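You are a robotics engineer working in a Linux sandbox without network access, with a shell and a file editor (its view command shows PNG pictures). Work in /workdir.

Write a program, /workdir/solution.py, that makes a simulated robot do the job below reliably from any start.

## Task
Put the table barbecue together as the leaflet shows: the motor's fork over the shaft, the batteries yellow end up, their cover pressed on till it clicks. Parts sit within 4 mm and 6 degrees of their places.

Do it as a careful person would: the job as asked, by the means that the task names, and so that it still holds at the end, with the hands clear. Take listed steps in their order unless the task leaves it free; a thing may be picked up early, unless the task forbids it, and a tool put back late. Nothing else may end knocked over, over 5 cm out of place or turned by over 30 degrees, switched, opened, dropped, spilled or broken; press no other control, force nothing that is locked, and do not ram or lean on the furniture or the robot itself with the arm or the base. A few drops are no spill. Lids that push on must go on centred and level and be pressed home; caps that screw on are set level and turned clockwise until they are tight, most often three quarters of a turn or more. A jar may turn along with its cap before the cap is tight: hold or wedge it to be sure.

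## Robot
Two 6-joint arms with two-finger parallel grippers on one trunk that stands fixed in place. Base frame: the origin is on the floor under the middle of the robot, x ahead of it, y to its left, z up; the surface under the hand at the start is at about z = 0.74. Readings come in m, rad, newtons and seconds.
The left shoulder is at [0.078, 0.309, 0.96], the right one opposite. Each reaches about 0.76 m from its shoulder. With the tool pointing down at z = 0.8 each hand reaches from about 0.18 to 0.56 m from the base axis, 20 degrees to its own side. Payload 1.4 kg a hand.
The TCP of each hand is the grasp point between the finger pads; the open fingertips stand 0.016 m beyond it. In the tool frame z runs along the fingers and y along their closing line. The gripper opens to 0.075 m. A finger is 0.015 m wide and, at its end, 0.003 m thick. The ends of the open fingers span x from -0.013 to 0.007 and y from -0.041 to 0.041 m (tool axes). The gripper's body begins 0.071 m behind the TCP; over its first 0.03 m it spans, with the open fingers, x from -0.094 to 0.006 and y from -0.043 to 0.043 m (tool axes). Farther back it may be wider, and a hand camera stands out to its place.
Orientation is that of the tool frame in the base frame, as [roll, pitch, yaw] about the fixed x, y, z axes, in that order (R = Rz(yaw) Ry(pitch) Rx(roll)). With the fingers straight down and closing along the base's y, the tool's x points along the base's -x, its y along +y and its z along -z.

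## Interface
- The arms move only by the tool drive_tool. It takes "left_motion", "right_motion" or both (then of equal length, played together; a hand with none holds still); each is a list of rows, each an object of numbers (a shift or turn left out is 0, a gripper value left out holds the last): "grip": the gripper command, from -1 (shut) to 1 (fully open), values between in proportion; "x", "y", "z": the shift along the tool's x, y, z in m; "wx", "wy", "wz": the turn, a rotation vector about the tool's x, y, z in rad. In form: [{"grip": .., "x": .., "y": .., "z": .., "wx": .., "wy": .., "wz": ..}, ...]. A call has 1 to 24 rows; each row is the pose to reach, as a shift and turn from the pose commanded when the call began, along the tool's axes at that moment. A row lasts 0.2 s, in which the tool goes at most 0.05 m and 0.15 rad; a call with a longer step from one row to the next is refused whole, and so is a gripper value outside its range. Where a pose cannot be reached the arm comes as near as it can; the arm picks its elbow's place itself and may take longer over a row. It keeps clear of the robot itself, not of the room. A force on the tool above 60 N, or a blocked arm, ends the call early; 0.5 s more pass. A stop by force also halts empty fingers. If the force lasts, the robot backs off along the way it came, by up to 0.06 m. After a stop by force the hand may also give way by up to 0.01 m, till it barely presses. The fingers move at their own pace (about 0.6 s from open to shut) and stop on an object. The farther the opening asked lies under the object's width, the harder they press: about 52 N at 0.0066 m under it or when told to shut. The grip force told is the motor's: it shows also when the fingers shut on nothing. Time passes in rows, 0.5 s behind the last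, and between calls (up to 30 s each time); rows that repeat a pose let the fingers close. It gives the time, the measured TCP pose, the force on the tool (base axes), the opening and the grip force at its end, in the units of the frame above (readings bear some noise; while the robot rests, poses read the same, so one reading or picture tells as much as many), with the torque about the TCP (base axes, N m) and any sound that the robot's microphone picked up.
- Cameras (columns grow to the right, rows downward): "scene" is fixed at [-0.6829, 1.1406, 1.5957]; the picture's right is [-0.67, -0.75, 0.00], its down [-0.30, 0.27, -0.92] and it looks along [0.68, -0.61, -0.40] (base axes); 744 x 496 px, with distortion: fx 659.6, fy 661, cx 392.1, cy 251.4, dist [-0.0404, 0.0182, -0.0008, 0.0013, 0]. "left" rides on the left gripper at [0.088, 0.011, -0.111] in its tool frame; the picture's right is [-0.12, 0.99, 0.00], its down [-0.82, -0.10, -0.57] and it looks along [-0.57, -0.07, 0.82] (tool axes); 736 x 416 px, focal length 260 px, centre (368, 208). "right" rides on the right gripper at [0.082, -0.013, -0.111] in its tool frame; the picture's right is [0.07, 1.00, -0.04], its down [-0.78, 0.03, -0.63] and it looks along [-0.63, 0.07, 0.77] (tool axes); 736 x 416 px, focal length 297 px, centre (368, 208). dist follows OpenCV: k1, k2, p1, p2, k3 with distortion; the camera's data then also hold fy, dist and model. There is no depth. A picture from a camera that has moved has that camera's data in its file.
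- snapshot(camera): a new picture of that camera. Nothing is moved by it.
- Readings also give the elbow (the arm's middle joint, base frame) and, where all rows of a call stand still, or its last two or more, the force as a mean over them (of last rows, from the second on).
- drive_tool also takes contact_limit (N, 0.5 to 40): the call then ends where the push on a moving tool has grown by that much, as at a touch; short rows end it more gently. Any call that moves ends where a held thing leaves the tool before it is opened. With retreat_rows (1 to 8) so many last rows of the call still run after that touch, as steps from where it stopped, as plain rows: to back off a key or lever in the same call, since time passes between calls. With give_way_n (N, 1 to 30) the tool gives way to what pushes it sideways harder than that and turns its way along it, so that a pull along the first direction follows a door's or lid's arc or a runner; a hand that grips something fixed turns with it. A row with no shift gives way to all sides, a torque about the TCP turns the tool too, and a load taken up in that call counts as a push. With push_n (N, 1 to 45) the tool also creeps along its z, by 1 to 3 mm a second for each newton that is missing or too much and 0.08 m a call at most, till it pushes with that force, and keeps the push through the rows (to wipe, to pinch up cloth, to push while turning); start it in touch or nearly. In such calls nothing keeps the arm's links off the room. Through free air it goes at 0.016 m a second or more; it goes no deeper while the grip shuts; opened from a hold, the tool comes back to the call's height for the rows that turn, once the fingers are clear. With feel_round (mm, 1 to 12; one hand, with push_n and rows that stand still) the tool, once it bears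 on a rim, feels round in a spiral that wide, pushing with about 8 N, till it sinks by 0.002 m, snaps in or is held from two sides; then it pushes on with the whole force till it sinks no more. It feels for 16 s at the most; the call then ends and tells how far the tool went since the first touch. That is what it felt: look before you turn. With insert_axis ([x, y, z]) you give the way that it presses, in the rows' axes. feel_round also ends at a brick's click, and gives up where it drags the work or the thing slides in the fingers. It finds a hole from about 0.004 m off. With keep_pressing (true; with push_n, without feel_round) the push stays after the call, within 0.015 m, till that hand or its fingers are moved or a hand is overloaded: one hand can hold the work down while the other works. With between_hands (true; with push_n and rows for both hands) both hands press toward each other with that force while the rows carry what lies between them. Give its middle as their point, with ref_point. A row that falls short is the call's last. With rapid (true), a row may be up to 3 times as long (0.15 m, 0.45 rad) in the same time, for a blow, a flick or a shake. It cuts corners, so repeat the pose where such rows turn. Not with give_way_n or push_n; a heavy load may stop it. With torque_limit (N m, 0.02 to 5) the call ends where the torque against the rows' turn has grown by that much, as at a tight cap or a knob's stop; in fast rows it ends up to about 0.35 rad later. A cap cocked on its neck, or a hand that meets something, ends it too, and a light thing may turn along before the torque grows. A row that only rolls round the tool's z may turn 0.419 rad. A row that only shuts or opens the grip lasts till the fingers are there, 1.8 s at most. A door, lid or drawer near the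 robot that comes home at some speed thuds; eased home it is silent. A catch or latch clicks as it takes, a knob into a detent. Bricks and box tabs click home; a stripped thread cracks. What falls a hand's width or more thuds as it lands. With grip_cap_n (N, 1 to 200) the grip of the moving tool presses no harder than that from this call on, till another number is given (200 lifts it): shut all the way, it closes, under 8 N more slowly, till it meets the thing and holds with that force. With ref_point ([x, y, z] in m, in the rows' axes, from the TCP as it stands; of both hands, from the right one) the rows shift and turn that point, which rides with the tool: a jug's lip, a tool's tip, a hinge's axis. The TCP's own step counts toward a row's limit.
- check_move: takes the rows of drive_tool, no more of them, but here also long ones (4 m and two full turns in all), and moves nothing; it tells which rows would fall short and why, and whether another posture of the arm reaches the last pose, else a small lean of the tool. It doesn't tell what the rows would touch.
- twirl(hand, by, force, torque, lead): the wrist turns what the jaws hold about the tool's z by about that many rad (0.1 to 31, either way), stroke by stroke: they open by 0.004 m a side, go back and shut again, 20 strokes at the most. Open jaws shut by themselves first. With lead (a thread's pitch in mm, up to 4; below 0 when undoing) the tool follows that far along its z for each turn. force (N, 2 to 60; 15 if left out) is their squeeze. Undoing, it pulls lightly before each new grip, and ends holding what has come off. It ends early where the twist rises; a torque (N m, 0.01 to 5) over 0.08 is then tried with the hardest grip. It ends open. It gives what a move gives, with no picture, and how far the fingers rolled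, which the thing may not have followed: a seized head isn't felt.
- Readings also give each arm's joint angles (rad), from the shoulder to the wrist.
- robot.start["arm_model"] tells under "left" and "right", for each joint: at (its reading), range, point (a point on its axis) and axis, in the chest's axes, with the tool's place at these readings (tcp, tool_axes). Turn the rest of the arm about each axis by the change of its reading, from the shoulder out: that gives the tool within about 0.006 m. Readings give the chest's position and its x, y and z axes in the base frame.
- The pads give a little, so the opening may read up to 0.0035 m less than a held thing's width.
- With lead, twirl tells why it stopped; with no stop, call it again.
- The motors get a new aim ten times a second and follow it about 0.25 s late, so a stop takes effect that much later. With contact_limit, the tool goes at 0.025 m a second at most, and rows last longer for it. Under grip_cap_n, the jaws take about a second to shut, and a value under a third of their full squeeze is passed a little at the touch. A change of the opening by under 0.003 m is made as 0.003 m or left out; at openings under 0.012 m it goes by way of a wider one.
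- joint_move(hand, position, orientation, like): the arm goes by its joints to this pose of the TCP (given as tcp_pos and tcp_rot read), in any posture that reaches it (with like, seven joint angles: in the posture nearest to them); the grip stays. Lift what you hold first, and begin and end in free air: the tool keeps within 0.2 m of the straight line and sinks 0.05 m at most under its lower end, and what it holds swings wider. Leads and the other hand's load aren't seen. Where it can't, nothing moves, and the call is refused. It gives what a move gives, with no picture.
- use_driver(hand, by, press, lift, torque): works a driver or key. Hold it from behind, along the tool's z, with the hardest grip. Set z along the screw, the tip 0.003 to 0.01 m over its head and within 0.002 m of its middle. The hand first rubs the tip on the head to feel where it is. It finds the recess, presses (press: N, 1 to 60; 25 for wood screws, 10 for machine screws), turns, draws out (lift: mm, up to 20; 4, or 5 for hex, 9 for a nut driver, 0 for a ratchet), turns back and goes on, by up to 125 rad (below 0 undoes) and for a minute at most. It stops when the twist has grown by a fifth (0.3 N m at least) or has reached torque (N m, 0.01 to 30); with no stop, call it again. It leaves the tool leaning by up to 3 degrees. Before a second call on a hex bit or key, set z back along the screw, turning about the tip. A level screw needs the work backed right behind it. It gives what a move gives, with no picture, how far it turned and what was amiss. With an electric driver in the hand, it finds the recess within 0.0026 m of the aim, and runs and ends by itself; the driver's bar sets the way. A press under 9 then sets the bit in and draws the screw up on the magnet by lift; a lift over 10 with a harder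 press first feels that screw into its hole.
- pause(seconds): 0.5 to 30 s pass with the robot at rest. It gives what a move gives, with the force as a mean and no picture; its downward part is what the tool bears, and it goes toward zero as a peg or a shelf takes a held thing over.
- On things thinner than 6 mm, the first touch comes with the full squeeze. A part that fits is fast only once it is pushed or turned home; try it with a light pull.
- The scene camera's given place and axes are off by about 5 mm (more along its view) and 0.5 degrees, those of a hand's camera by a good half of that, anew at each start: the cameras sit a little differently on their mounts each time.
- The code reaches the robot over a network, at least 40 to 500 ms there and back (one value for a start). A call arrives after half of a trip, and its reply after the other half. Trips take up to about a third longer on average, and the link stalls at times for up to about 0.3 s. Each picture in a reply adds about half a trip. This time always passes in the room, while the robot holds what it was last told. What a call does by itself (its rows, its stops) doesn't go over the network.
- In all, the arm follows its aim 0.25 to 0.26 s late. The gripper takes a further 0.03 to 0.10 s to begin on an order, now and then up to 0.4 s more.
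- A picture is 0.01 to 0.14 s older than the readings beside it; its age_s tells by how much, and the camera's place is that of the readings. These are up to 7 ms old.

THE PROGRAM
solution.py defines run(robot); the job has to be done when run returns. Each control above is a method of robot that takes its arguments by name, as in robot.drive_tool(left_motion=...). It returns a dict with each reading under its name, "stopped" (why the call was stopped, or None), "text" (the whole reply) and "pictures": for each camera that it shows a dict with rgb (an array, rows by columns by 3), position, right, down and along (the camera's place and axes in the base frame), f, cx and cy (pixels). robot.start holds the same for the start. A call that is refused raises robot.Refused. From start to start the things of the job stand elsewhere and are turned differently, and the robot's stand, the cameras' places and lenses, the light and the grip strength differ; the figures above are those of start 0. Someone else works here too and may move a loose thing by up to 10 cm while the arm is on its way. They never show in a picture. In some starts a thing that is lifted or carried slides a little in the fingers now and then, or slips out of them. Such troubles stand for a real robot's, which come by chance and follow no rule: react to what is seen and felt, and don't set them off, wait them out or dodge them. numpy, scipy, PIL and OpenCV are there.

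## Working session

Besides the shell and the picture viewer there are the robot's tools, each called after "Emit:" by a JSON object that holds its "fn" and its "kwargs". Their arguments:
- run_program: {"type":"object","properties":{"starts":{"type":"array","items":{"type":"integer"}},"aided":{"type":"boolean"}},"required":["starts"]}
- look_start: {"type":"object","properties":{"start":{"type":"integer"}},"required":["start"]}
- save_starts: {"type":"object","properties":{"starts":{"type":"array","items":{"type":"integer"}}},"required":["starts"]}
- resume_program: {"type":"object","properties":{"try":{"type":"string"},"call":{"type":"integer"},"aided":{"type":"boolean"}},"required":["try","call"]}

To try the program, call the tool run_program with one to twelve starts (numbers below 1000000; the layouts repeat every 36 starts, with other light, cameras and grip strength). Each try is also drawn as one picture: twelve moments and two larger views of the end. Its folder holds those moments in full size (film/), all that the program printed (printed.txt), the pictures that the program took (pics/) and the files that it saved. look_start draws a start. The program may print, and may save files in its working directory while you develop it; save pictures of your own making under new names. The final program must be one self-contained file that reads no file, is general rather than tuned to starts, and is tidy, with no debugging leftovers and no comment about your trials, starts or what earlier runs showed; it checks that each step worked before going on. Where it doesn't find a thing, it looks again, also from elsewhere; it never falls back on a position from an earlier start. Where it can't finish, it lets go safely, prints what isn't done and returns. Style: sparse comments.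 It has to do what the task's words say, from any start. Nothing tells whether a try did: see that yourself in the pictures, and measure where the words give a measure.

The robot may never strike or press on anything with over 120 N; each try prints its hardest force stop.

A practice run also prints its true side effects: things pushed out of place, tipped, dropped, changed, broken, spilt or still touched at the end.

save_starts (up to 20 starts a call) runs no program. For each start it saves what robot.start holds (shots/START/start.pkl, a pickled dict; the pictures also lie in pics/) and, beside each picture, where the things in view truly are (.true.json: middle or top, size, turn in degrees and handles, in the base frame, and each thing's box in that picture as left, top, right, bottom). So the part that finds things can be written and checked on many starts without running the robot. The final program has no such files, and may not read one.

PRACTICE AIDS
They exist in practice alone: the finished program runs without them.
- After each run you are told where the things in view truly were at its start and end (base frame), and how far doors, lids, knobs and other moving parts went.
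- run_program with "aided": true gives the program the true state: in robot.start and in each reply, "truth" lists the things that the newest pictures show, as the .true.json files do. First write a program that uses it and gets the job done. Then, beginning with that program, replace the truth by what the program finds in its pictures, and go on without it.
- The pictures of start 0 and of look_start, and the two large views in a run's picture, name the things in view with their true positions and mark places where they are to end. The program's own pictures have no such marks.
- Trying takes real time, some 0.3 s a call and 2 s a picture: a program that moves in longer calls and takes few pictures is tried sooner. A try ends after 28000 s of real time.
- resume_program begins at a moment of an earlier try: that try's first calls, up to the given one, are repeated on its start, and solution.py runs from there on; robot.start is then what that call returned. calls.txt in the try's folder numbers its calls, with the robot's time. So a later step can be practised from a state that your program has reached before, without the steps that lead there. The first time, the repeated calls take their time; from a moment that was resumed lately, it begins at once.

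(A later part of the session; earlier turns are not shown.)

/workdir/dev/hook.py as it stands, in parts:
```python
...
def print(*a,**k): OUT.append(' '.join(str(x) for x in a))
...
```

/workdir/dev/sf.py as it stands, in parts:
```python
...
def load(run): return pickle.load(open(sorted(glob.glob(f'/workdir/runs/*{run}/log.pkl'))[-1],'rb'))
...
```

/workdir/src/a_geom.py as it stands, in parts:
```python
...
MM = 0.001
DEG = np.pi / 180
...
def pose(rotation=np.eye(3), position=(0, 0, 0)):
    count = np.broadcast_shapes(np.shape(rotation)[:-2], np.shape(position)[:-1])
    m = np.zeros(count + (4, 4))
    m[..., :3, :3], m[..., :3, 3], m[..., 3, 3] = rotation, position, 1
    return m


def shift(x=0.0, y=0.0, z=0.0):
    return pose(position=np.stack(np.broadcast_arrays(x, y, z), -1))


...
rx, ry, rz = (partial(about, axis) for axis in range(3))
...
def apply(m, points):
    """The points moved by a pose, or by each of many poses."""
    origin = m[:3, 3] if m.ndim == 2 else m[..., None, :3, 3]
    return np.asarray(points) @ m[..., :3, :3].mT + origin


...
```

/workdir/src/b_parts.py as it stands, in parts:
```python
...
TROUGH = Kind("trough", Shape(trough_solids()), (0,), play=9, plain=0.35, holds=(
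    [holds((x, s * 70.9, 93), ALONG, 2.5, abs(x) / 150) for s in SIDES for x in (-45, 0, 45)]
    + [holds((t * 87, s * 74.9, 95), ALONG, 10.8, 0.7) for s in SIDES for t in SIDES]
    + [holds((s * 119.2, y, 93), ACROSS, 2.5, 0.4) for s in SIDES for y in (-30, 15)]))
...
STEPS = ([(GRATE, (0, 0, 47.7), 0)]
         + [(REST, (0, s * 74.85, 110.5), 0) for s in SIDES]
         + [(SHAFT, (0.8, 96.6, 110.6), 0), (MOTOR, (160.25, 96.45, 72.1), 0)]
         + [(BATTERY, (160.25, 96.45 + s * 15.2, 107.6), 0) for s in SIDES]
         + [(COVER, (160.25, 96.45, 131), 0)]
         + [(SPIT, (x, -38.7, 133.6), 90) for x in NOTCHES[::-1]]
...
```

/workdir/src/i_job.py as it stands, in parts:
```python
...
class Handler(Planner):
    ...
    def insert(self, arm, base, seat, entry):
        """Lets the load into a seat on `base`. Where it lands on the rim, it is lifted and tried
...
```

```bash
cd /workdir && cat src/i_job.py
```

```text
from g_plan import *  # build: drop


# ---------------------------------------------------------------- handling the parts

CREEP = sigmas(0.4, 0.1, 0.4, 0.15, 0.8, 0.15)
OFFSETS = np.transpose(combinations(*[np.arange(-3.2, 3.3, 0.4) * MM] * 2))
PATIENCE = 45


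class Handler(Planner):
    """Takes, carries, drags and seats things, and checks each move."""

    def base(self, step):
        return self.all(MOTOR)[0] if STEPS[step][0] in (BATTERY, COVER) else self.trough

    def seat(self, step):
        base, seat = self.base(step), self.seat_on_trough(step)
        if base is not self.trough:
            seat = inv(self.seat_on_trough(self.parts.index(base))) @ seat
        return base.at @ seat

    def off_seat(self, step):
        off = twist_between(np.eye(4), inv(self.seat(step)) @ self.parts[step].at)
        return off * [1, 1, 1, STEPS[step][0] not in (SHAFT, SPIT), 1, STEPS[step][0] is not BATTERY]

    def in_seat(self, step):
        """Whether a part is in its seat, anywhere within the play that it has there."""
        off = np.abs(self.off_seat(step))
        off[:2] = (off[:2] - self.parts[step].kind.slack).clip(0)
        return bool(norm(off[:3]) < 0.0033 and norm(off[3:]) < 6 * DEG)

    def approach(self, arm, thing, grip, opening, short=0, rise=0):
        """Brings the jaws to a pose on the thing, looking on the way."""
        planned = thing.at @ grip
        thing.tried.append(planned)
        self.park(self.other(arm))
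        self.hover(arm, planned)
        for back in [0.03] * (3 if opening > WIDEST else 1) + [short]:
            view = self.look(arm)
            if not self.track(view, thing):
                raise Lost(thing)
            self.mind_twins([view], thing)
            change = twist_between(planned, thing.at @ grip)
            if norm(change[:3]) > 0.012 or norm(change[3:]) > 8 * DEG:
                thing.tried.pop()
                raise Trouble(f"the {thing.kind.name} has moved")
            if arm.solve(shift(z=np.array([0, rise])) @ thing.at @ grip)[1].min() < 0:
                raise Trouble(f"the {thing.kind.name} is out of the {arm.side} arm's reach")
            if back > short:
                arm.jaws(opening)
            arm.trim()
            arm.move(self.stand_off(arm, thing.at @ grip, back, opening), 0.008)

    def grasp(self, arm, thing, hold):
        kind = thing.kind
        self.approach(arm, thing, self.grips(kind)[hold], self.opening(kind, hold), rise=self.lift(thing))
        blocked = norm(arm.miss[:3]) > 0.007
        if not blocked:
            arm.jaws(0)
        print('  width', arm.width, 'miss', arm.miss / sigmas(1, 1, 1, 1, 1, 1))  # dev
        gripped = -0.0035 < arm.width - kind.holds.widths[hold] * self.scale < 0.002 and arm.width > 0.001
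        if blocked or not gripped:
            arm.jaws(self.opening(kind, hold))
            arm.move(self.stand_off(arm, arm.at, 0.03, arm.width))
            raise Trouble(f"the {kind.name} was not gripped well")

    def take(self, arm, thing, hold, like):
        kind, grip = thing.kind, self.grips(thing.kind)[hold]
        note(f'{kind.name.split()[-1]}:{arm.side[0]}{hold}@{kind.holds.rows[hold, 4]:.0f}')  # dev
        thing.local = thing.local @ kind.turns[like]
        self.grasp(arm, thing, hold)
        offset = twist_between(np.eye(4), inv(arm.at) @ thing.at @ grip)
        print('  offset', offset / sigmas(1, 1, 1, 1, 1, 1))  # dev
        centred = nudged(np.eye(4), offset * [1, 0, 1, 0, 1, 0])
        lift = self.lift(thing)
        thing.origins.append((thing.parent, thing.local))
        thing.attach(arm, arm.at @ centred @ inv(grip), sigmas(1.2, 0.6, 1.2, 0.6, 0.8, 0.6))
        arm.hold(thing)
        self.track_load(self.look(arm), thing, carried=False)
        arm.move(shift(z=lift) @ arm.aim, 0.008)
        if arm.miss[2] < -0.003:
            arm.trim()
            arm.move(arm.aim, 0.004)

    def preview(self, arm, tool):
        """Looks at the trough from where a load that hides it is going to be held."""
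        self.park(self.other(arm))
        self.travel(arm, self.within_reach(arm, shift(z=0.08) @ tool), 0.065)
        if not self.track(self.look(arm), self.trough):
            raise Lost(self.trough)

    def watch(self, arm, base=None):
        """Looks at how the load sits in the hand, and at what it is to go on."""
        view = self.look(arm)
        arm.held.loosen(CREEP)
        if base is not None and not self.track(view, base):
            base = self.trough if base.rides_on(self.trough) else base
            fit = self.fit(view, base)
            if fit.length > 150 and fit.score < base.kind.plain:
                raise Lost(base)
        self.track_load(view, arm.held)

    def lower(self, arm, place, start, end):
        """Lets the load down over a place until it bears; tells how high over it that is."""
        lag = 0
        for height in np.r_[np.arange(start - 0.002, end + 0.001, -0.004), end]:
            arm.move(shift(z=height) @ place @ inv(arm.held.local), 0.003)
            print('  down', round(height / MM), arm.miss / sigmas(1, 1, 1, 1, 1, 1), arm.force)  # dev
            if arm.miss[2] > np.clip(lag + 0.0018, 0.0028, 0.006):
                break
            lag = arm.miss[2]
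        return arm.held.at[2, 3] - place[2, 3]

    def insert(self, arm, base, seat, entry):
        """Lets the load into a seat on `base`. Where it lands on the rim, it is lifted and tried
        at the likeliest spot that is left."""
        thing, rim = arm.held, entry * self.scale
        stretch = np.maximum(thing.kind.slack / 0.0018, 1)
        chances = np.exp(-0.5 * (norm(OFFSETS, axis=1) / 0.0013) ** 2)

        def tool(aside, height):
            return self.within_reach(arm, base.at @ seat @ shift(*aside, height) @ inv(thing.local))

        def off():
            return twist_between(np.eye(4), inv(base.at @ seat) @ thing.at)

        self.travel(arm, tool((0, 0), rim + 0.02))
        for attempt in range(16):
            aside = OFFSETS[chances.argmax()] * stretch
            for height in (0.012, 0.007, 0.003)[attempt > 0:]:
                if attempt % 2 == 0 and height > 0.003:
                    self.watch(arm, base)
                if attempt == 0 or height == 0.003:
                    arm.trim()
                arm.move(tool(aside, rim + height), 0.004)
                print('  over', aside / MM, off() / sigmas(1, 1, 1, 1, 1, 1), 'miss', arm.miss / sigmas(1, 1, 1, 1, 1, 1), arm.force)  # dev
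            chances *= 1 - 0.8 * np.exp(-0.5 * (norm(OFFSETS - off()[:2] / stretch, axis=1) / 0.0006) ** 2)
            height = self.lower(arm, base.at @ seat @ shift(*aside), rim, 0)
            deep = 0.003 if thing.kind is SHAFT else 0.01
            near_enough = np.clip(entry - deep, 0.004, 0.004 + 0.006 * (attempt > (4 if thing.kind is COVER else 1)))
            if height < near_enough:
                self.watch(arm, base)
                print('  lowered', (off() / sigmas(1, 1, 1, 1, 1, 1)).round(1))  # dev
                if off()[2] < near_enough and norm(off()[3:]) < 4 * DEG:
                    return
            note('x')  # dev
            rim = max(rim, min(height, entry * self.scale + 0.004))
            arm.move(tool(aside, rim + 0.012), 0.008)
        raise Trouble(f"the {thing.kind.name} does not go into its seat")

    def centre(self, arm, step):
        """Shifts a load that has much play in its seat to the middle of it."""
        for _ in range(3):
            *aside, height = self.off_seat(step)[:3]
            if norm(aside * (arm.held.kind.slack > 0.002)) < 0.001:
                break
            note('c')  # dev
            arm.move(self.seat(step) @ shift(z=0.006) @ inv(arm.held.local), 0.003)
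            arm.trim()
            self.lower(arm, self.seat(step), 0.005, np.clip(height, 0, 0.002))
            self.watch(arm, self.base(step))
            print('  centred', self.off_seat(step) / sigmas(1, 1, 1, 1, 1, 1))  # dev

    def release(self, arm, thing, parent, place, deviations):
        """Opens the jaws a little and draws them away. The thing rests level with the place."""
        arm.held, thing.fallen = None, parent is self.table and place[2, 2] < 0.9
        thing.attach(parent, nudged(place, twist_between(place, thing.at) * (PUSHED > 0)), deviations)
        arm.jaws(arm.width + 0.008)
        self.withdraw(arm)

    def withdraw(self, arm):
        tool = arm.at
        arm.move(self.within_reach(arm, shift(z=0.028) @ tool), 0.008)
        self.hover(arm, tool)

    def suppose_seated(self, step):
        thing, slack = self.parts[step], self.parts[step].kind.slack
        off = self.off_seat(step)[:2].clip(-slack / 2, slack / 2)
        thing.attach(self.base(step), self.seat(step) @ shift(*off),
                     sigmas(*(0.6 * slack / MM), 0.5, 0.4, 0.3, 0.6))

    def looks_seated(self, views, step):
        """Whether the pictures show a part in its seat; None if they cannot show it."""
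        self.suppose_seated(step)
        for view in views:
            self.track(view, self.base(step))
        self.mind_jolt(views, self.parts[step])
        seen = [self.observe(view, self.parts[step]) for view in views]
        print('  end', self.parts[step].kind.name, seen, (self.off_seat(step) / sigmas(1, 1, 1, 1, 1, 1)).round(1))  # dev
        if any(one is not None for one in seen):
            return any(seen) and self.in_seat(step)

    def check(self, views, step):
        """Makes sure that a part is in its seat; in doubt, by closer looks from more and more sides.
        The grate has so much play that it is seated anew if it has strayed."""
        thing, closer = self.parts[step], []
        middle = apply(self.seat(step), thing.kind.shape.middle * self.scale)
        for sides in ((0.8, -0.8), (-1.6, 0, 1.6), ()):
            if self.looks_seated(views, step) is not False:
                break
            if not sides:
                self.done.discard(step)
                thing.fallen = True
                raise Lost(thing)
            note('?')  # dev
            self.suppose_seated(step)
            views = closer = closer + self.look_at(middle, 0.2, sides)
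        strayed = thing.kind is GRATE and norm(self.off_seat(step)[:2]) > 0.0018 + 0.0007 * self.recentrings
        if strayed and self.docked and np.isfinite(self.plan_direct(step)[0]):
            self.recentrings += 1
            self.done.discard(step)

    def put(self, arm, step):
        thing, base = self.parts[step], self.base(step)
        self.insert(arm, base, inv(base.at) @ self.seat(step), thing.kind.entry)
        if thing.kind in (GRATE, SHAFT, SPIT):
            self.centre(arm, step)
        self.done.add(step)
        self.latched |= thing.kind is COVER and arm.clicked
        self.release(arm, thing, base, self.seat(step), JOLTED)
        self.check([self.look(arm)], step)
        thing.tried.clear()

    def put_back(self, arm):
        thing, (parent, local) = arm.held, arm.held.origins[-1]
        note('back')  # dev
        *aside, height = thing.at[:3, 3] - (parent.at @ local)[:3, 3]
        if norm(aside) < 0.005 and height < self.lift(thing) - 0.008:
            self.lower(arm, parent.at @ local, height, 0)
        elif parent is self.table:
            return self.set_down(arm, parent.at @ local)
        else:
            self.insert(arm, parent, local, thing.kind.entry if parent.rides_on(self.trough) else thing.kind.lift)
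        self.release(arm, thing, parent, parent.at @ local, JOLTED)

    def set_down(self, arm, spot):
        thing = arm.held
        self.travel(arm, self.within_reach(arm, shift(z=0.018) @ spot @ inv(thing.local)))
        self.watch(arm)
        arm.trim()
        self.lower(arm, spot, 0.012, -0.001)
        self.release(arm, thing, self.table, spot, STANDING)
        if self.track(self.look(arm), thing) is False:
            raise Lost(thing)

    def press(self, step):
        """Presses on a seated part with the fingertips, ever harder, till it clicks."""
        cost, arm, touch = self.plan_press(step)
        self.presses += 1
        if not np.isfinite(cost):
            raise Trouble("no hand can press on the cover")
        self.approach(arm, self.trough, touch, 0.024, 0.008)
        start, arm.clicked = arm.at, False
        for force in (6, 14, 22, 28, 34, 40, 45, 45):
            arm.push(force)
            print('  press', force, twist_between(start, arm.at) / sigmas(1, 1, 1, 1, 1, 1), arm.force, tru('cover', 'trough'))  # dev
            if arm.clicked or start[2, 3] - arm.at[2, 3] > 0.02:
                break
        self.latched, self.shaken = arm.clicked, True
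        note(f'press{force}{"!" if arm.clicked else "?"}')  # dev
        arm.move(start, 0.003)
        self.withdraw(arm)
        self.check([self.look(arm)], step)

    def pull(self, thing):
        """Slides a part into reach under a fingertip, and tells whether there was a way to."""
        plan = self.plan_pull(thing)
        if plan is None:
            return False
        arm, tool, way = plan
        note(f'pull{thing.kind.name}{arm.joints_for(tool)[0].round(1)}{way.round(3)}')  # dev
        touch, thing.pulls = inv(thing.at) @ tool, thing.pulls + 1
        self.approach(arm, thing, inv(thing.at) @ shift(z=0.008) @ tool, WIDEST)
        arm.trim()
        pressed = shift(z=-0.006) @ thing.at @ touch
        arm.move(pressed, 0.003)
        print('  pressed', arm.miss / sigmas(1, 1, 1, 1, 1, 1), arm.force)  # dev
        thing.attach(self.table, shift(*way) @ thing.at, STANDING + PUSHED * [0.7, 0.7, 0, 0, 0, 3])
        arm.move(shift(*way) @ pressed, 0.005)
        print('  pulled', arm.miss / sigmas(1, 1, 1, 1, 1, 1), arm.force)  # dev
        self.withdraw(arm)
        view = self.look(arm)
        self.mind_slide(view, thing, -way, 60)
        if not self.track(view, thing):
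            raise Lost(thing)
        return True

    def drag(self, path):
        """Slides the trough along a way as far as one grip takes it; tells whether to its end."""
        plan = self.plan_trough_grip(path)
        if plan is None:
            raise Trouble("no hand can move the trough")
        arm, hold, reach = plan
        note(f'drag:{arm.side[0]}{reach}/{len(path)}>{yaw_of(path[-1]) / DEG:.0f}')  # dev
        self.grasp(arm, self.trough, hold)
        offset, self.shaken = inv(self.trough.at) @ arm.at, bool(self.done)
        self.trough.attach(arm, self.trough.at, STANDING)
        try:
            arm.follow(arm.solve(path[:reach] @ offset)[0], pace=0.2)
            self.trough.tried.clear()
            arm.move(arm.at, 0.004)
        finally:
            self.release(arm, self.trough, self.table, path[reach - 1], STANDING + PUSHED / 2)
        if not self.track(self.look(arm), self.trough):
            raise Lost(self.trough)
        return reach == len(path)


# ---------------------------------------------------------------- the job

COVERED_BY = {GRATE: SPIT, REST: SPIT, SHAFT: MOTOR, MOTOR: BATTERY, BATTERY: COVER, SPIT: GUARD}
COVER_STEP = [kind for kind, _, _ in STEPS].index(COVER)


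class Job(Handler):
    def __init__(self, robot):
        super().__init__(robot)
        self.done, self.missing, self.errands = set(), [], []
        self.arrived = self.docked = self.shaken = self.latched = False
        self.presses = self.recentrings = 0

    def take_stock(self):
        self.survey()
        self.trough, self.parts = self.all(TROUGH)[0], []
        for kind, _, _ in STEPS:
            self.parts.append(next(thing for thing in self.all(kind) if thing not in self.parts))
        self.mark_table()

    def carry(self, arm, step, hold, like, errand):
        """Takes up a part. What is to be done with it is tried in turn till the hand is free."""
        self.errands = [errand, self.put_back, self.put_back]
        self.done.discard(step)
        self.take(arm, self.parts[step], hold, like)

    def move_aside(self, step, keep_off=()):
        plan = self.plan_shift(step, keep_off)
        if plan is not None:
            arm, hold, like, spot = plan
            note('aside')  # dev
            self.carry(arm, step, hold, like, partial(self.set_down, spot=spot))
        return plan is not None

    def bring_trough(self, step):
        """Works toward a place for the trough where the hands reach all its seats, and tells
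        whether there was anything to do."""
        path, barring = self.plan_drag([k for k in range(step, len(STEPS) if step else 1)
                                        if k not in self.done], DRAG_COST * (1 + 2 * self.arrived))
        if barring:
            swept = [(TROUGH.shape, stand @ pose(np.eye(3) * self.scale)) for stand in path]
            if not self.move_aside(self.parts.index(barring[0]), swept):
                raise Trouble(f"the {barring[0].kind.name} is in the trough's way")
        elif len(path) > 1:
            self.arrived = self.drag(path) and step > 0
        else:
            self.docked = step > 0
        return bool(barring) or len(path) > 1

    def review(self):
        """Checks the parts that are in place and can still be reached."""
        views = self.look_at(apply(self.trough.body[1], TROUGH.shape.middle), 0.26)
        if not sum(bool(self.track(view, self.trough)) for view in views):
            raise Lost(self.trough)
        placed = [STEPS[step][0] for step in self.done]
        for step in sorted(self.done):
            if COVERED_BY.get(STEPS[step][0]) not in placed:
                self.check(views, step)
        self.shaken = False

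    def look_again(self, thing):
        """Looks whether a thing and its neighbours are still where they were."""
        views = self.look_at(thing.at[:3, 3], 0.26)
        for other in self.things:
            if other.parent is self.table and norm(other.at[:3, 3] - thing.at[:3, 3]) < 0.15:
                seen = [self.track(view, other) for view in views]
                if False in seen and not any(seen):
                    raise Lost(other)

    def take_easiest(self, step):
        """Gives a step that one of the like parts which is easiest to take."""
        open_steps = [k for k in range(len(STEPS)) if STEPS[k][0] is STEPS[step][0] and k not in self.done]
        other = min(open_steps, key=lambda k: self.taking(self.parts[k]) + 0.5 * (k != step))
        self.parts[step], self.parts[other] = self.parts[other], self.parts[step]

    def advance(self, step):
        """Does the next thing that a step needs."""
        thing = self.parts[step]
        easiest = min(self.seat_costs(arm, step).min() for arm in self.arms)
        if (step and not self.docked or easiest > HOPELESS_COST) and self.bring_trough(step):
            return
        if self.shaken:
            return self.review()
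        if thing.kind is BATTERY:
            self.take_easiest(step)
            thing = self.parts[step]
        unsteady = thing.kind in (BATTERY, MOTOR) or thing.at[2, 2] < 0.9
        if self.taking(thing) > (HOPELESS_COST + 2 if unsteady else PULL_COST) + thing.pulls and self.pull(thing):
            return
        cost, arm, hold, like = self.plan_direct(step)
        print(' cost', round(cost, 1), round(easiest, 1))  # dev
        regrip = REGRIP_COST + RESCUE * thing.fallen if thing.parent is self.table else 2 * HOPELESS_COST
        if cost > easiest + regrip and self.move_aside(step):
            return
        if not np.isfinite(cost):
            if self.bring_trough(step):
                return
            self.look_again(thing)
            raise Trouble(f"no hand can bring the {thing.kind.name} to its seat")
        if thing.kind in (GRATE, GUARD) and not thing.rides_on(self.trough):
            self.preview(arm, self.seat(step) @ self.grips(thing.kind)[hold])
        self.carry(arm, step, hold, like, partial(self.put, step=step))

    def recover(self, thing):
        """Finds a thing again. It may have gone with what it rests on, or fallen."""
        base = thing.parent
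        if isinstance(base, Thing) and not thing.fallen:
            views = self.look_at(apply(base.body[1], base.kind.shape.middle), 0.32)
            if not sum(bool(self.track(view, base)) for view in views):
                return self.recover(base)
            if False not in [self.track(view, thing) for view in views]:
                return
            thing.fallen = True
        steps = [step for step, part in enumerate(self.parts) if part.rides_on(thing) and thing.fallen]
        self.done -= set(steps)
        likely = [thing.at] + [self.seat(step) for step in steps[:1]]
        self.search(thing, likely + [parent.at @ local for parent, local in thing.origins[-1:]])
        if steps and self.in_seat(steps[0]):
            self.suppose_seated(steps[0])
            self.done, thing.fallen = self.done | set(steps), False
        self.shaken |= bool(self.done) and (bool(steps) or thing is self.trough)
        self.docked &= thing is not self.trough

    def act(self):
        """Does the one thing that is most urgent, and tells whether there was any."""
        busy = [arm for arm in self.arms if arm.held]
        if self.missing:
            self.recover(self.missing[-1])
            self.missing.pop()
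        elif busy:
            self.errands[0](busy[0])
        elif COVER_STEP in self.done and not self.latched and self.presses < 3:
            self.press(COVER_STEP)
        elif len(self.done) < len(STEPS):
            self.advance(min(set(range(len(STEPS))) - self.done))
        else:
            return False
        return True

    def take_in(self, trouble):
        """Takes note of what has gone wrong."""
        note(f'[{trouble} #{len(LOG)}]')  # dev
        if not isinstance(trouble, Lost):
            self.errands = self.errands[1:] or [self.let_go]
            return
        thing = trouble.thing
        if thing.parent in self.arms:
            thing.parent.held, thing.fallen = None, True
            thing.attach(self.table, shift(z=self.level - thing.at[2, 3]) @ thing.at, JOLTED)
        self.missing.append(thing)

    def let_go(self, arm):
        """Sets the load down at the nearest free spot of the table that the hand can reach."""
        spots = np.concatenate([self.free_spots(arm.held, lie)[0] for lie in arm.held.kind.lies])
        costs = (self.strain(arm, spots @ inv(arm.held.local), 0.02)
                 + 10 * norm(twist_between(arm.held.at, spots) * np.repeat([1, 0.1], 3), axis=1))
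        if not np.isfinite(costs).any():
            raise Trouble(f"there is no place for the {arm.held.kind.name}")
        self.set_down(arm, spots[costs.argmin()])

    def work(self):
        self.take_stock()
        most, idle = 0, 0
        while idle < PATIENCE:
            try:
                if not self.act():
                    return
            except Trouble as trouble:
                idle += 10 if self.missing and not isinstance(trouble, Lost) else 2
                self.take_in(trouble)
            most, idle = max(most, len(self.done)), 0 if len(self.done) > most else idle + 1
        raise Trouble("the job makes no headway")

    def wind_up(self):
        """Frees the hands, draws them back, and says what is left undone."""
        for arm in self.arms:
            for chore in [self.let_go] * bool(arm.held) + [self.park]:
                try:
                    chore(arm)
                except Trouble as trouble:
                    print(f"While clearing up: {trouble}.")
        left = [kind.name for step, (kind, _, _) in enumerate(STEPS) if step not in self.done]
        left += ["the cover's click"] * (not self.latched)
        print(f"Not done: {', '.join(left)}." if left else "The barbecue is put together.")


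def run(robot):
    job = Job(robot)
    try:
        job.work()
    except Trouble as trouble:
        print(f"Stopped: {trouble}.")
    job.wind_up()
```

```bash
cd /workdir && sed -n 1,20p src/e_room.py && sed -n 225,262p src/e_room.py && cat > /tmp/tk.py <<'E'
import sys,pickle,glob; sys.path.insert(0,'/workdir/src')
from b_parts import *
for f in sorted(sum([glob.glob(f'/workdir/runs/{r}*/log.pkl') for r in sys.argv[1:]],[])):
    D=pickle.load(open(f,'rb')); T={}
    for _,_,r in D['log']:
        N={}
        for a in r.get('truth') or []: N.setdefault(a['name'].split()[-1],[]).append(a)
        for k,v in N.items():
            if k!='spit' or len(v)==6: T[k]=v
    if 'trough' not in T: continue
    t=T['trough'][0]; s=t['size'][0]/.312
    M=pose(rz(t['yaw']*DEG),(*t['centre'][:2],t['foot_top_z'][0]+.002))@shift(-.025*s,-.0225*s)
    out=[]
    for kind,place,yaw in STEPS:
        p=apply(M@pose(rz(yaw*DEG),np.multiply(place,MM*s)),kind.shape.corners*s)
        out.append(p[:,0].min())
    print(f.split('/')[3],M[:2,3].round(3),round(t['yaw']),'minx trough',apply(M,TROUGH.shape.corners*s)[:,0].min().round(3),'motor',round(out[7],3),'spits',np.round(out[8:14],3))
E
python /tmp/tk.py 026 027 028 029
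```

```text
from d_arm import *  # build: drop


# ---------------------------------------------------------------- seeing and moving in the room

TRUNK = Shape([box(-150, 148, -430, 430, 830, 897), box(-90, 50, -60, 60, 0, 1700)]
              + [rod((60, s * 300, 897), (60, s * 300, 1000), 52) for s in SIDES], step=100)
STANDING = sigmas(1, 1, 0.3, 0.15, 0.15, 1)
PUSHED = sigmas(7, 7, 0, 0, 0, 4)
RATTLED = sigmas(1, 1, 0.3, 0.7, 0.2, 0.4)
JOLTED = sigmas(2, 2, 3, 2, 2, 2)


class Room:
    """The things on the table as the cameras see them, and the arms among them."""

    def __init__(self, robot):
        self.robot, self.belief, self.things = robot, Belief(), []
        self.table = Frame(self.belief, None, shift(z=0.74), sigmas(0, 0, 8, 0, 0, 0))
        self.arms = [Arm(robot, self.belief, side) for side in HANDS]
                   if doubted or twin[2, 2] > 0]
        if len(choices) > 1:
            gains = np.array([sum(evidence(view, local) for view in views) for local in choices])
            print('  twins', thing.kind.name, gains)  # dev
            gains[0] += 12
            thing.local = choices[gains.argmax()]

    # moving

    def gap(self, centres, radii, bodies):
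        """The least distance of each set of balls from the table and the bodies."""
        gaps = centres[..., 2] - self.level - self.unknown + 0.003 * (radii < 0.002)
        for shape, placement in bodies:
            gaps = np.minimum(gaps, shape.distance(apply(inv(placement), centres), radii + 0.025))
        return (gaps - radii).min(-1)

    def clearance(self, arm, angles, width, load=None, ignore=()):
        """For each posture, the least gap between the arm with its load and everything else."""
        centres, radii, tool = arm.balls(angles, width)
        own = np.arange(len(radii) - 7)
        least = (TRUNK.distance(centres, radii + 0.05) - radii)[..., own[:-3]].min(-1) - 0.022
        if load is not None:
            own = np.r_[own, len(radii) + np.arange(len(load))]
            centres = np.concatenate([centres, apply(tool, load)], -2)
            radii = np.r_[radii, np.zeros(len(load))]
        bodies = [t.body for t in self.things if t is not arm.held and t not in ignore]
        least = np.minimum(least, self.gap(centres, radii, bodies + [(TRUNK, np.eye(4))]))

        shoulder, elbow = np.split(arm.links(angles)[0][..., :2, :], 2, -2)
        offsets, along = centres[..., own, :] - shoulder, unit(elbow - shoulder)
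        nearest = (offsets * along).sum(-1, keepdims=True).clip(0, 0.264) * along
        return np.minimum(least, (norm(offsets - nearest, axis=-1) - radii[own] - 0.04).min(-1))

    def load_of(self, arm):
        return arm.held and apply(arm.held.local, arm.held.kind.shape.probes * self.scale)

    def gap_between_arms(self, arm, angles):
        def balls(one, at):
026_start43 [ 0.444 -0.036] -173 minx trough 0.267 motor 0.267 spits [0.317 0.356 0.395 0.434 0.474 0.513]
027_start0 [ 0.662 -0.067] -173 minx trough 0.492 motor 0.492 spits [0.54  0.578 0.615 0.653 0.691 0.728]
027_start12 [ 0.606 -0.15 ] 19 minx trough 0.449 motor 0.693 spits [0.652 0.617 0.581 0.546 0.511 0.475]
027_start2 [0.529 0.063] -117 minx trough 0.397 motor 0.502 spits [0.326 0.343 0.361 0.379 0.396 0.414]
027_start21 [0.468 0.015] -92 minx trough 0.378 motor 0.522 spits [0.292 0.293 0.295 0.296 0.297 0.299]
027_start23 [0.494 0.042] -92 minx trough 0.403 motor 0.55 spits [0.316 0.317 0.319 0.32  0.321 0.323]
027_start28 [ 0.545 -0.078] -94 minx trough 0.446 motor 0.595 spits [0.356 0.359 0.362 0.365 0.368 0.37 ]
027_start34 [ 0.57  -0.105] 3 minx trough 0.433 motor 0.703 spits [0.648 0.61  0.571 0.533 0.495 0.456]
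027_start9 [ 0.483 -0.043] -77 minx trough 0.376 motor 0.572 spits [0.338 0.33  0.322 0.313 0.305 0.296]
028_start21 [0.36  0.055] -172 minx trough 0.191 motor 0.192 spits [0.236 0.273 0.311 0.349 0.386 0.424]
028_start23 [0.371 0.081] -164 minx trough 0.213 motor 0.213 spits [0.223 0.261 0.298 0.335 0.372 0.409]
028_start24 [0.355 0.167] -167 minx trough 0.186 motor 0.187 spits [0.211 0.249 0.288 0.327 0.366 0.405]
028_start28 [ 0.423 -0.019] -111 minx trough 0.295 motor 0.416 spits [0.216 0.23  0.245 0.259 0.273 0.288]
028_start29 [0.57  0.017] -88 minx trough 0.482 motor 0.635 spits [0.403 0.402 0.401 0.4   0.398 0.397]
028_start30 [ 0.498 -0.019] 9 minx trough 0.354 motor 0.613 spits [0.564 0.527 0.489 0.452 0.415 0.378]
028_start31 [ 0.406 -0.08 ] -104 minx trough 0.297 motor 0.421 spits [0.219 0.227 0.236 0.245 0.254 0.263]
028_start32 [0.4   0.044] -164 minx trough 0.243 motor 0.243 spits [0.253 0.29  0.327 0.364 0.401 0.438]
029_start20 [ 0.345 -0.172] -100 minx trough 0.242 motor 0.373 spits [0.161 0.168 0.174 0.181 0.187 0.194]
029_start24 [0.349 0.051] -156 minx trough 0.2 motor 0.204 spits [0.178 0.215 0.251 0.288 0.324 0.36 ]
029_start27 [0.375 0.087] -156 minx trough 0.233 motor 0.237 spits [0.213 0.248 0.282 0.317 0.352 0.386]
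029_start29 [0.441 0.078] -165 minx trough 0.285 motor 0.286 spits [0.3   0.336 0.372 0.409 0.445 0.481]
029_start30 [0.323 0.012] -106 minx trough 0.209 motor 0.332 spits [0.13  0.141 0.151 0.162 0.172 0.182]
029_start34 [ 0.372 -0.038] -179 minx trough 0.191 motor 0.192 spits [0.264 0.302 0.341 0.379 0.418 0.456]
029_start35 [ 0.393 -0.077] -172 minx trough 0.225 motor 0.226 spits [0.269 0.307 0.344 0.382 0.419 0.456]
029_start7 [ 0.445 -0.033] -174 minx trough 0.267 motor 0.267 spits [0.321 0.36  0.399 0.439 0.478 0.517]
```

```bash
cd /workdir && cat src/f_find.py && cat dev/ed.py dev/v.sh
```

```text
from e_room import *  # build: drop


# ---------------------------------------------------------------- the table from above

CELL, MAP_CORNER, MAP_SIZE = 0.004, np.array([0.05, -0.95]), (260, 450)


def cells(points):
    whole = np.rint((points[..., :2] - MAP_CORNER) / CELL).astype(np.int32)
    return whole.clip(0, np.subtract(MAP_SIZE, 1))


def patch(image, points, value):
    cv2.fillConvexPoly(image, cv2.convexHull(cells(points)[:, ::-1].astype(np.int32)), value)


def least_on(image, poses, points):
    """For each pose, the map's least value under the points."""
    least = np.full(len(poses), np.inf)
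    for point in points:
        least = np.minimum(least, image[tuple(cells(poses[:, :2, :3] @ point + poses[:, :2, 3]).T)])
    return least


def footprint(points, spacing=0.014):
    """The lowest of the points over each small square."""
    points = points[np.argsort(points[:, 2])]
    return points[np.unique(np.rint(points[:, :2] / spacing), axis=0, return_index=True)[1]]


# ---------------------------------------------------------------- finding things

KIT = (TROUGH, SPIT_RACK, GRATE, REST_RACK, LEAFLETS[0], MOTOR, GUARD, CRADLE, COVER, BATTERY, BATTERY)
LOOKOUTS = np.array([(-0.75, 0.1, -0.1, -0.12, 0, 0), (-0.65, 0.12, -0.1, -0.1, 0, 1.8),
                     (-0.35, 0.62, -0.75, -0.15, 0, 0), (-0.05, -0.03, 0.2, -0.08, 0, 0),
                     (0.3, 0.62, -0.75, -0.15, 0, 0), (0.85, 0.12, -0.1, -0.1, 0, -1.75)])


def distinct(poses, merits, shape, count):
    """The best of the poses, leaving out those that are much like a better one."""
    poses, chosen = poses[np.argsort(-merits)], []
    while len(poses) and len(chosen) < count:
        chosen.append(poses[0].copy())
        poses = poses[norm(poses[:, :3, 3] - poses[0, :3, 3], axis=1)
                      + shape.extent * norm(poses[:, :3, :3] - poses[0, :3, :3], axis=(1, 2)) > 0.022]
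    return np.array(chosen)


class Finder(Room):
    """Searches pictures for things whose places are not known."""

    def look_round(self, aside=0.0):
        """Pictures of the whole table, from both hands and the scene camera."""
        views = []
        for arm in self.arms:
            self.park(self.other(arm))
            mirror = np.sign(arm.foot[1])
            for angles in (LOOKOUTS + [0, 0, 0, 0, 0, aside]) * [mirror, 1, 1, 1, 1, mirror]:
                self.travel(arm, arm.links(angles)[2], None if arm.held else 0.004)
                views.append(self.look(arm))
        return views + [self.look()]

    def look_at(self, target, distance, sides=(0.8, -0.8)):
        """Pictures of a place from several sides, by the hand that is nearer or empty."""
        arm = min(self.arms, key=lambda one: norm(target - one.foot) + 0.2 * bool(one.held))
        self.park(self.other(arm))
        radial = np.arctan2(*(target - arm.foot)[1::-1])
        return [self.visit(arm, target, radial + side, 1.0, distance) for side in sides]

    def unexplained(self, view, known):
        """The part of a picture that shows neither the robot nor one of the known things."""
        clear = self.restored(view).clear.copy()
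        for thing in known:
            for hull in thing.kind.shape.hulls:
                view.blank(apply(thing.body[1], hull), 1)
        clear, view.clear = view.clear, clear
        return clear

    def places(self, kind, lie=np.eye(4), centre=(0, 0), radius=2.0, heights=0):
        """Batches of level poses all over the table or a part of it, close enough for a search."""
        step = np.interp(kind.shape.extent, (0.03, 0.15, 0.2), (0.006, 0.012, 0.016))
        period = kind.period if abs(lie[2, 2]) > 0.9 else 2 * np.pi
        yaws = np.linspace(0, period, int(period * kind.shape.extent / step / 1.2) + 1, endpoint=False)
        x, y, z = combinations(np.arange(0.13, 1, step), np.arange(-0.95, 0.95, step), heights)
        spots = shift(x, y, z + self.level)[(np.hypot(x - 0.06, np.abs(y) - 0.3) < 0.85)
                                            & (np.hypot(x - centre[0], y - centre[1]) < radius)]
        for some in np.array_split(spots, len(spots) * len(yaws) // 40000 + 1):
            yield (some[:, None] @ pose(rz(yaws))).reshape(-1, 4, 4)

    def lying(self, lie):
        return pose(lie[:3, :3], lie[:3, 3] * self.scale)

    def landings(self, kind, centre, radius):
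        """Poses that a fallen part may have come to rest in, on the table or on other things."""
        ground = np.zeros(MAP_SIZE, np.float32)
        hulls = [apply(thing.body[1], hull) for thing in self.things for hull in thing.kind.shape.hulls]
        for hull in sorted(hulls, key=lambda corners: corners[:, 2].max()):
            patch(ground, hull, hull[:, 2].max() - self.level)
        slopes = np.linspace(-1, 1, 41) ** 3 if kind.shape.extent > 0.1 else np.zeros(1)
        for lie in map(self.lying, kind.lies):
            for places in self.places(kind, lie, centre, radius):
                heights = np.full((len(places), len(slopes)), -1, np.float32)
                for point in footprint(apply(lie, kind.shape.probes * self.scale), 0.008):
                    under = ground[tuple(cells(apply(places, [point])[:, 0]).T)]
                    heights = np.maximum(heights, under[:, None] + np.float32(point[0] * slopes - point[2]))
                best = (heights + 0.004 * np.abs(slopes)).argmin(1)
                rise = heights[np.arange(len(best)), best]
                propped = shift(z=rise) @ places @ pose(ry(np.arctan(slopes[best])))
                yield np.r_[places, propped[rise > 0.002]] @ lie

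    def candidates(self, views, known, shape, batches, doubt, count):
        """The poses that the edges in the pictures speak for most, and how much."""
        masks = [self.unexplained(view, known) for view in views]

        def merits(poses):
            total, sight = sum(sweep(view, mask, shape, poses.reshape(-1, 4, 4), self.scale)
                               for view, mask in zip(views, masks))
            return (total / np.sqrt(sight + 0.7)).reshape(poses.shape[:-2])

        def net(poses):
            """Lines that run on past a thing's ends are not its edges."""
            beyond = merits(poses @ shift(2 * shape.extent * np.array([[1], [-1]])))
            return merits(poses) - 0.8 * beyond.max(0).clip(0)

        poses, rough = np.zeros((0, 4, 4)), []
        for batch in batches:
            rough = np.r_[rough, merits(batch)]
            best = np.argsort(-rough)[:8000]
            poses, rough = np.r_[poses, batch][best], rough[best]
        poses = distinct(poses, net(poses), shape, 15 * count)
        for share in (2, 1):
            trials = nudged(poses[:, None], SCATTER[:40] * share * doubt)
            poses = trials[np.arange(len(poses)), merits(trials).argmax(1)]
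        poses = distinct(poses, net(poses), shape, count)
        return zip(poses, net(poses))

    def trial_fit(self, view, shape, at, doubt, tries):
        """Fits a shape near a supposed pose, without believing anything yet."""
        slope = self.table.slope() - lever(at[:3, 3] - self.restored(view).eye) @ view.frame.slope()
        slope[:3, 0] -= at[:3, 3] - view.eye
        spread = slope @ self.belief.spread @ slope.T + np.diag(doubt ** 2)
        return fit_shape(view, shape, at, spread, self.scale, [t.body for t in self.things], tries)

    def appraise(self, views, shape, at, doubt, tries=20):
        """How well the best pictures bear out a supposed pose, and the pose as they have it."""
        probes = apply(at, shape.probes * self.scale)
        sizes = [view.shows(probes).mean() * view.f / norm(at[:3, 3] - view.eye) for view in views]
        fits = [self.trial_fit(views[k], shape, at, doubt, tries) for k in np.argsort(sizes)[-5:]]
        weights = np.sqrt([fit.length for fit in fits])
        shares = weights * [fit.score for fit in fits] / (weights.sum() + 4)
        return shares.sum(), nudged(at, twist_between(at, fits[shares.argmax()].at) * (doubt > 0))

    def occupied(self, kind, at):
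        """Whether a known thing of that kind already stands at the pose."""
        return any((kind.shape.distance(apply(inv(thing.at) @ at, kind.shape.probes), 0.01) < 0.006).mean() > 0.6
                   for thing in self.all(kind))

    def find(self, views, kind, shape, poses, fallen=False, likely=()):
        """The pose that is borne out best by all the pictures, with its score. The farther it is
        from the likely ones, the less that counts."""
        known, results = self.all(kind) if fallen else self.things, []
        doubt = np.repeat([0.002, 0.003 / shape.extent], 3) * [1, 1, fallen, fallen, fallen, 1]
        found = list(self.candidates(views, known, shape, poses, doubt, 20 if fallen else 10))
        for at, merit in found + [(at, found[0][1]) for at in likely]:
            score, at = self.appraise(views, shape, at, doubt)
            away = min((norm(at[:3, 3] - other[:3, 3]) for other in likely), default=0.15)
            score = (score - 0.25 * (away - 0.15)) * (not self.occupied(kind, at))
            results.append((score + 0.3 * merit, score, at))
        self.results = results  # dev
        print('  find', kind.name, max(results, key=lambda r: r[0])[2][:3, 3] * 1000, np.array(sorted([r[:2] for r in results])[::-1][:4]).ravel(), np.array([r[1] for r in results[len(found):]]))  # dev
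        return max(results, key=lambda result: result[0])[1:]

    def confirm(self, views, thing, tries=40):
        probes = apply(thing.body[1], thing.kind.shape.probes)
        shares = np.array([self.restored(view).shows(probes).mean() for view in views])
        views = [views[k] for k in np.argsort(-shares) if shares[k] > 0.4]
        views = [view for view in views if self.observe(view, thing, tries=tries)]
        self.mind_twins(views, thing)
        for part in self.things * (thing.kind in STOCK):
            if part.parent is thing:
                self.mind_offset(views[:8], part)
                print('  racked', part.kind.name, part.local[:3, 3] / MM / self.scale)  # dev

    def find_trough(self, views):
        """The arms' faults are not known yet, so each picture is searched by itself."""
        fits = [(view, self.trial_fit(view, TROUGH.shape, at, PUSHED, 150)) for view in views
                for at, _ in self.candidates([view], [], TROUGH.shape,
                                             self.places(TROUGH, heights=(-0.03, 0, 0.03)), PUSHED / 3, 3)]
        view, fit = max(fits, key=lambda one: one[1].score * one[1].length / (one[1].length + 500))
        if fit.over(TROUGH.plain):
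            at = pose(rz(yaw_of(fit.at)), (*fit.at[:2, 3], self.level))
            trough = self.add(TROUGH, at, STANDING + 8 * PUSHED)
            self.accept(view, trough, fit, *self.expect(view, trough))
            self.confirm(views, trough, 300)
        return fit.over(TROUGH.plain)

    def find_leaflet(self, views):
        """The leaflet's size is its own. A few sizes are searched for, then those near to each."""
        results = []
        for kinds in np.reshape(LEAFLETS, (3, 5)):
            at = self.find(views, kinds[2], kinds[2].shape, self.places(kinds[2]))[1]
            results += [(*self.appraise(views, kind.shape, at, PUSHED, 60), kind) for kind in kinds]
        score, at, kind = max(results, key=lambda result: result[0])
        print('  leaflet', np.array([r[0] for r in results]), at[:3, 3])  # dev
        if score > kind.plain:
            self.add(kind, at, STANDING)
        return score > kind.plain

    def find_new(self, views, kind, fallen=False):
        if kind is TROUGH or kind in LEAFLETS:
            return self.find_trough(views) if kind is TROUGH else self.find_leaflet(views)
        shape = kind.shape.joined([(part.shape, shift(*np.multiply(place, MM)))
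                                   for part, place, _ in STOCK.get(kind, ())])
        poses = self.landings(kind, (0, 0), 2) if fallen else self.places(kind)
        score, at = self.find(views, kind, shape, poses, fallen)
        if score < kind.plain - 0.04:
            return False
        thing = self.add(kind, at, STANDING + PUSHED + JOLTED * fallen)
        thing.fallen = fallen
        self.confirm(views, thing)
        return True

    def survey(self):
        """Finds the whole kit. Where a thing does not show, it looks again from elsewhere."""
        asides = [0.2, -0.2]
        views = self.look_round()
        for kind in KIT:
            while not (self.find_new(views, kind)
                       or not asides and len(kind.lies) > 1 and self.find_new(views, kind, True)):
                if not asides and kind in LEAFLETS:
                    break
                if not asides:
                    raise Trouble(f"the {kind.name} is not to be found")
                note(f'again:{kind.name}')  # dev
                views = views[-13:] + self.look_round(asides.pop())

    def search(self, thing, likely):
        """Looks for a thing around where it was, and then all over the table."""
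        group, kind = [t for t in self.things if t.rides_on(thing)], thing.kind
        shape, centre = self.whole(thing, [t for t in group if t is not thing]), thing.at[:3, 3]
        centre = np.r_[centre[:2], self.level + 0.03]
        for arm in self.arms:
            if arm.at[2, 3] < self.level + 0.2:
                self.travel(arm, self.within_reach(arm, shift(z=self.level + 0.21 - arm.at[2, 3]) @ arm.at))
        self.things = [t for t in self.things if t not in group]
        self.unknown = kind.shape.high[2] * (not thing.fallen)
        try:
            views = self.look_at(centre, 0.32, (0.8, 0, -0.8))
            for radius, margin in ((0.22, 0.08), (2, 0), (2, -0.04)):
                finds = []
                for fallen in {thing.fallen, thing.fallen or len(kind.lies) > 1}:
                    poses = (self.landings(kind, centre, min(radius, 0.6)) if fallen
                             else self.places(kind, centre=centre, radius=radius))
                    finds.append((*self.find(views, kind, shape, poses, fallen, likely), fallen))
                score, at, fallen = max(finds, key=lambda found: found[0] - 0.1 * found[2])
                if score > kind.plain + margin:
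                    thing.fallen = fallen
                    break
                views = views[:3] + self.look_round(0.2 * (len(views) > 3))
            else:
                raise Trouble(f"the {kind.name} is not to be found")
        finally:
            self.things, self.unknown = self.things + group, 0.0
        note(f'found{(twist_between(thing.at, at) / sigmas(1, 1, 1, 1, 1, 1)).round().astype(int)}')  # dev
        thing.attach(self.table, at, STANDING + PUSHED + 2 * JOLTED * thing.fallen)
        self.confirm(views, thing)
        if thing.fallen:
            thing.loosen(JOLTED)
            self.confirm(self.look_at(thing.at[:3, 3], 0.2), thing, 200)
        if kind in (SHAFT, SPIT):
            thing.local = thing.local @ pose(rx(-np.arctan2(*thing.at[2, 1:3])))
        elif kind is BATTERY and abs(thing.at[2, 2]) < 0.9:
            thing.local = thing.local @ pose(rz(np.arctan2(*thing.at[2, 1::-1])))
def sub(f,*pairs):
    f='/workdir/'+f; s=open(f).read()
    for a,b in zip(pairs[::2],pairs[1::2]):
        if isinstance(a,tuple):
            assert s.count(a[0])==1,(a[0],s.count(a[0])); i=s.index(a[0]); j=s.index(a[1],i+1) if a[1] else len(s); s=s[:i]+b+s[j:]
        else:
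            assert s.count(a)==1,(a,s.count(a)); s=s.replace(a,b)
    open(f,'w').write(s)
#!/bin/bash
# v.sh RUN from-pattern nlines : folded log from a pattern on
awk -v P="$2" 'index($0,P){s=1} s' /workdir/runs/$1/out.txt | awk '/^ +fit/{k=$4 $5; sub(/ scale.*/,""); gsub(/ +/," "); if(k!=last&&p)print p; p=$0;last=k;next} /slide/{next} {if(p)print p; p=""; gsub(/ +/," "); print substr($0,1,'${W:-130}')}' | grep -v "${X:-^$}" | head -n ${3:-30}
```

```bash
cd /workdir && for s in 20 24 27 29 30 34 35 7; do echo "== $s"; cat runs/029_start$s/printed.txt | cut -c1-1000; done
```

```text
== 20
drag:r3/3>-122 aside grate:r23@-15 grate:r13@0 slid4 c drag:r7/7>-103 rest:r35@0 ? rest:r35@0 slid4 shaft:r79@0 c motor:r2@0 slid4 battery:r17@40 aside battery:r296@66 battery:r57@0 cover:r5@30 press6! spit:r2@0 c spit:r3@10 spit:r4@20 spit:l4@20 spit:l3@10 guard:r83@40 The barbecue is put together. 1872s
== 24
grate:l3@10 swivel11 drag:l17/17>-164 grate:l13@0 rest:l37@20 rest:l13@0 [spit rest is out of the left arm's reach #170] aside motor:r13@0 drag:l8/8>-157 rest:r37@20 shaft:r79@0 motor:r13@0 battery:r68@0 battery:l53@56 ? cover:r18@47 x x x press34! spit:l2@0 slid9 spit:l2@0 slid10 spit:l25@10 slid6 spit:l25@10 slid12 spit:l3@10 guard:r68@0 The barbecue is put together. 2152s
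== 27
grate:l3@10 aside motor:l2@0 drag:l10/10>-160 grate:l14@10 rest:r37@20 rest:l38@30 shaft:r80@10 motor:l2@0 battery:r79@0 battery:l49@30 pullbattery cover[-0.3  1.5 -1.  -1.6 -0.1 -1.6][-0.08  0.13 -0.  ] slid0 pullbattery cover[-0.2  1.3 -0.7 -1.6 -0.5 -1.9][-0.12  0.09 -0.  ] slid0 aside cover:l28@40 cover:l3@10 x x x press22! spit:l2@0 spit:l3@10 pullcog guard[ 0.1  1.5 -0.9 -1.8 -0.3 -1.7][-0.15 -0.02 -0.  ] guard:r137@30 The barbecue is put together. 2031s
== 29
grate:l28@40 c drag:r12/12>-170 grate:l14@10 c rest:r38@30 rest:r40@47 ? shaft:r81@20 motor:r13@0 [motor LOST #243] found[ 1  0  0  2  0 -3] motor:r35@0 slid6 battery:r105@40 aside battery:r272@62 swivel11 battery:r79@0 cover:r13@0 x x x x x ? ? [battery cover LOST #466] found[0 1 0 0 0 0] cover:r13@0 press14! spit:l3@10 c c c spit:l2@0 c spit:l2@0 c spit:l3@10 c spit:l4@20 guard:r147@20 The barbecue is put together. 2335s
== 30
[trough LOST #36] found[  2 -65   0   0   0   0] grate:r4@20 swivel7 drag:l14/14>-109 grate:l2@0 rest:r36@10 rest:r35@0 shaft:r80@10 motor:r13@0 battery:r13@0 battery:r57@0 cover:r8@52 press28! spit:l3@10 spit:l2@0 c c spit:l2@0 guard:r74@52 The barbecue is put together. 2271s
== 34
grate:r5@30 slid6 c c c drag:r21/21>-178 grate:r14@10 [grate LOST #120] found[-2 -3 48  0  0  0] grate:r35@0 rest:r35@0 [spit rest LOST #187] found[ 0  1 31  2  0  0] rest:r37@20 shaft:r79@0 c aside motor:r3@10 motor:r13@0 battery:r215@40 battery:r203@30 cover:r13@0 slid3 x press22! spit:l2@0 c spit:l2@0 spit:l3@10 c spit:l3@10 spit:l4@20 c spit:l5@30 c c c guard:r79@0 The barbecue is put together. 2047s
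== 35
grate:r10@60 slid1 x x x c c aside motor:r14@10 drag:r10/20>-174 drag:r11/11>-173 grate:r14@10 c rest:r36@10 x shaft:r79@0 c c c motor:r14@10 battery:r93@30 battery:r68@0 cover:r17@40 press6! spit:l3@10 c spit:l4@20 c spit:l4@20 c spit:l5@30 c c c spit:l5@30 c c c spit:l6@40 guard:r68@0 The barbecue is put together. 2110s
== 7
grate:r17@40 c drag:r12/12>-174 grate:r15@20 rest:r36@10 rest:r38@30 ? shaft:r80@10 c motor:r13@0 aside battery:r10@60 battery:r68@0 aside battery:r10@60 battery:r79@0 cover:r16@30 [battery cover LOST #366] found[36 73  0  0  0  0] cover:r16@30 press22! spit:l3@10 spit:l4@20 c c spit:l5@30 c c c spit:l6@40 spit:l7@47 guard:r103@20 The barbecue is put together. 1932s
```

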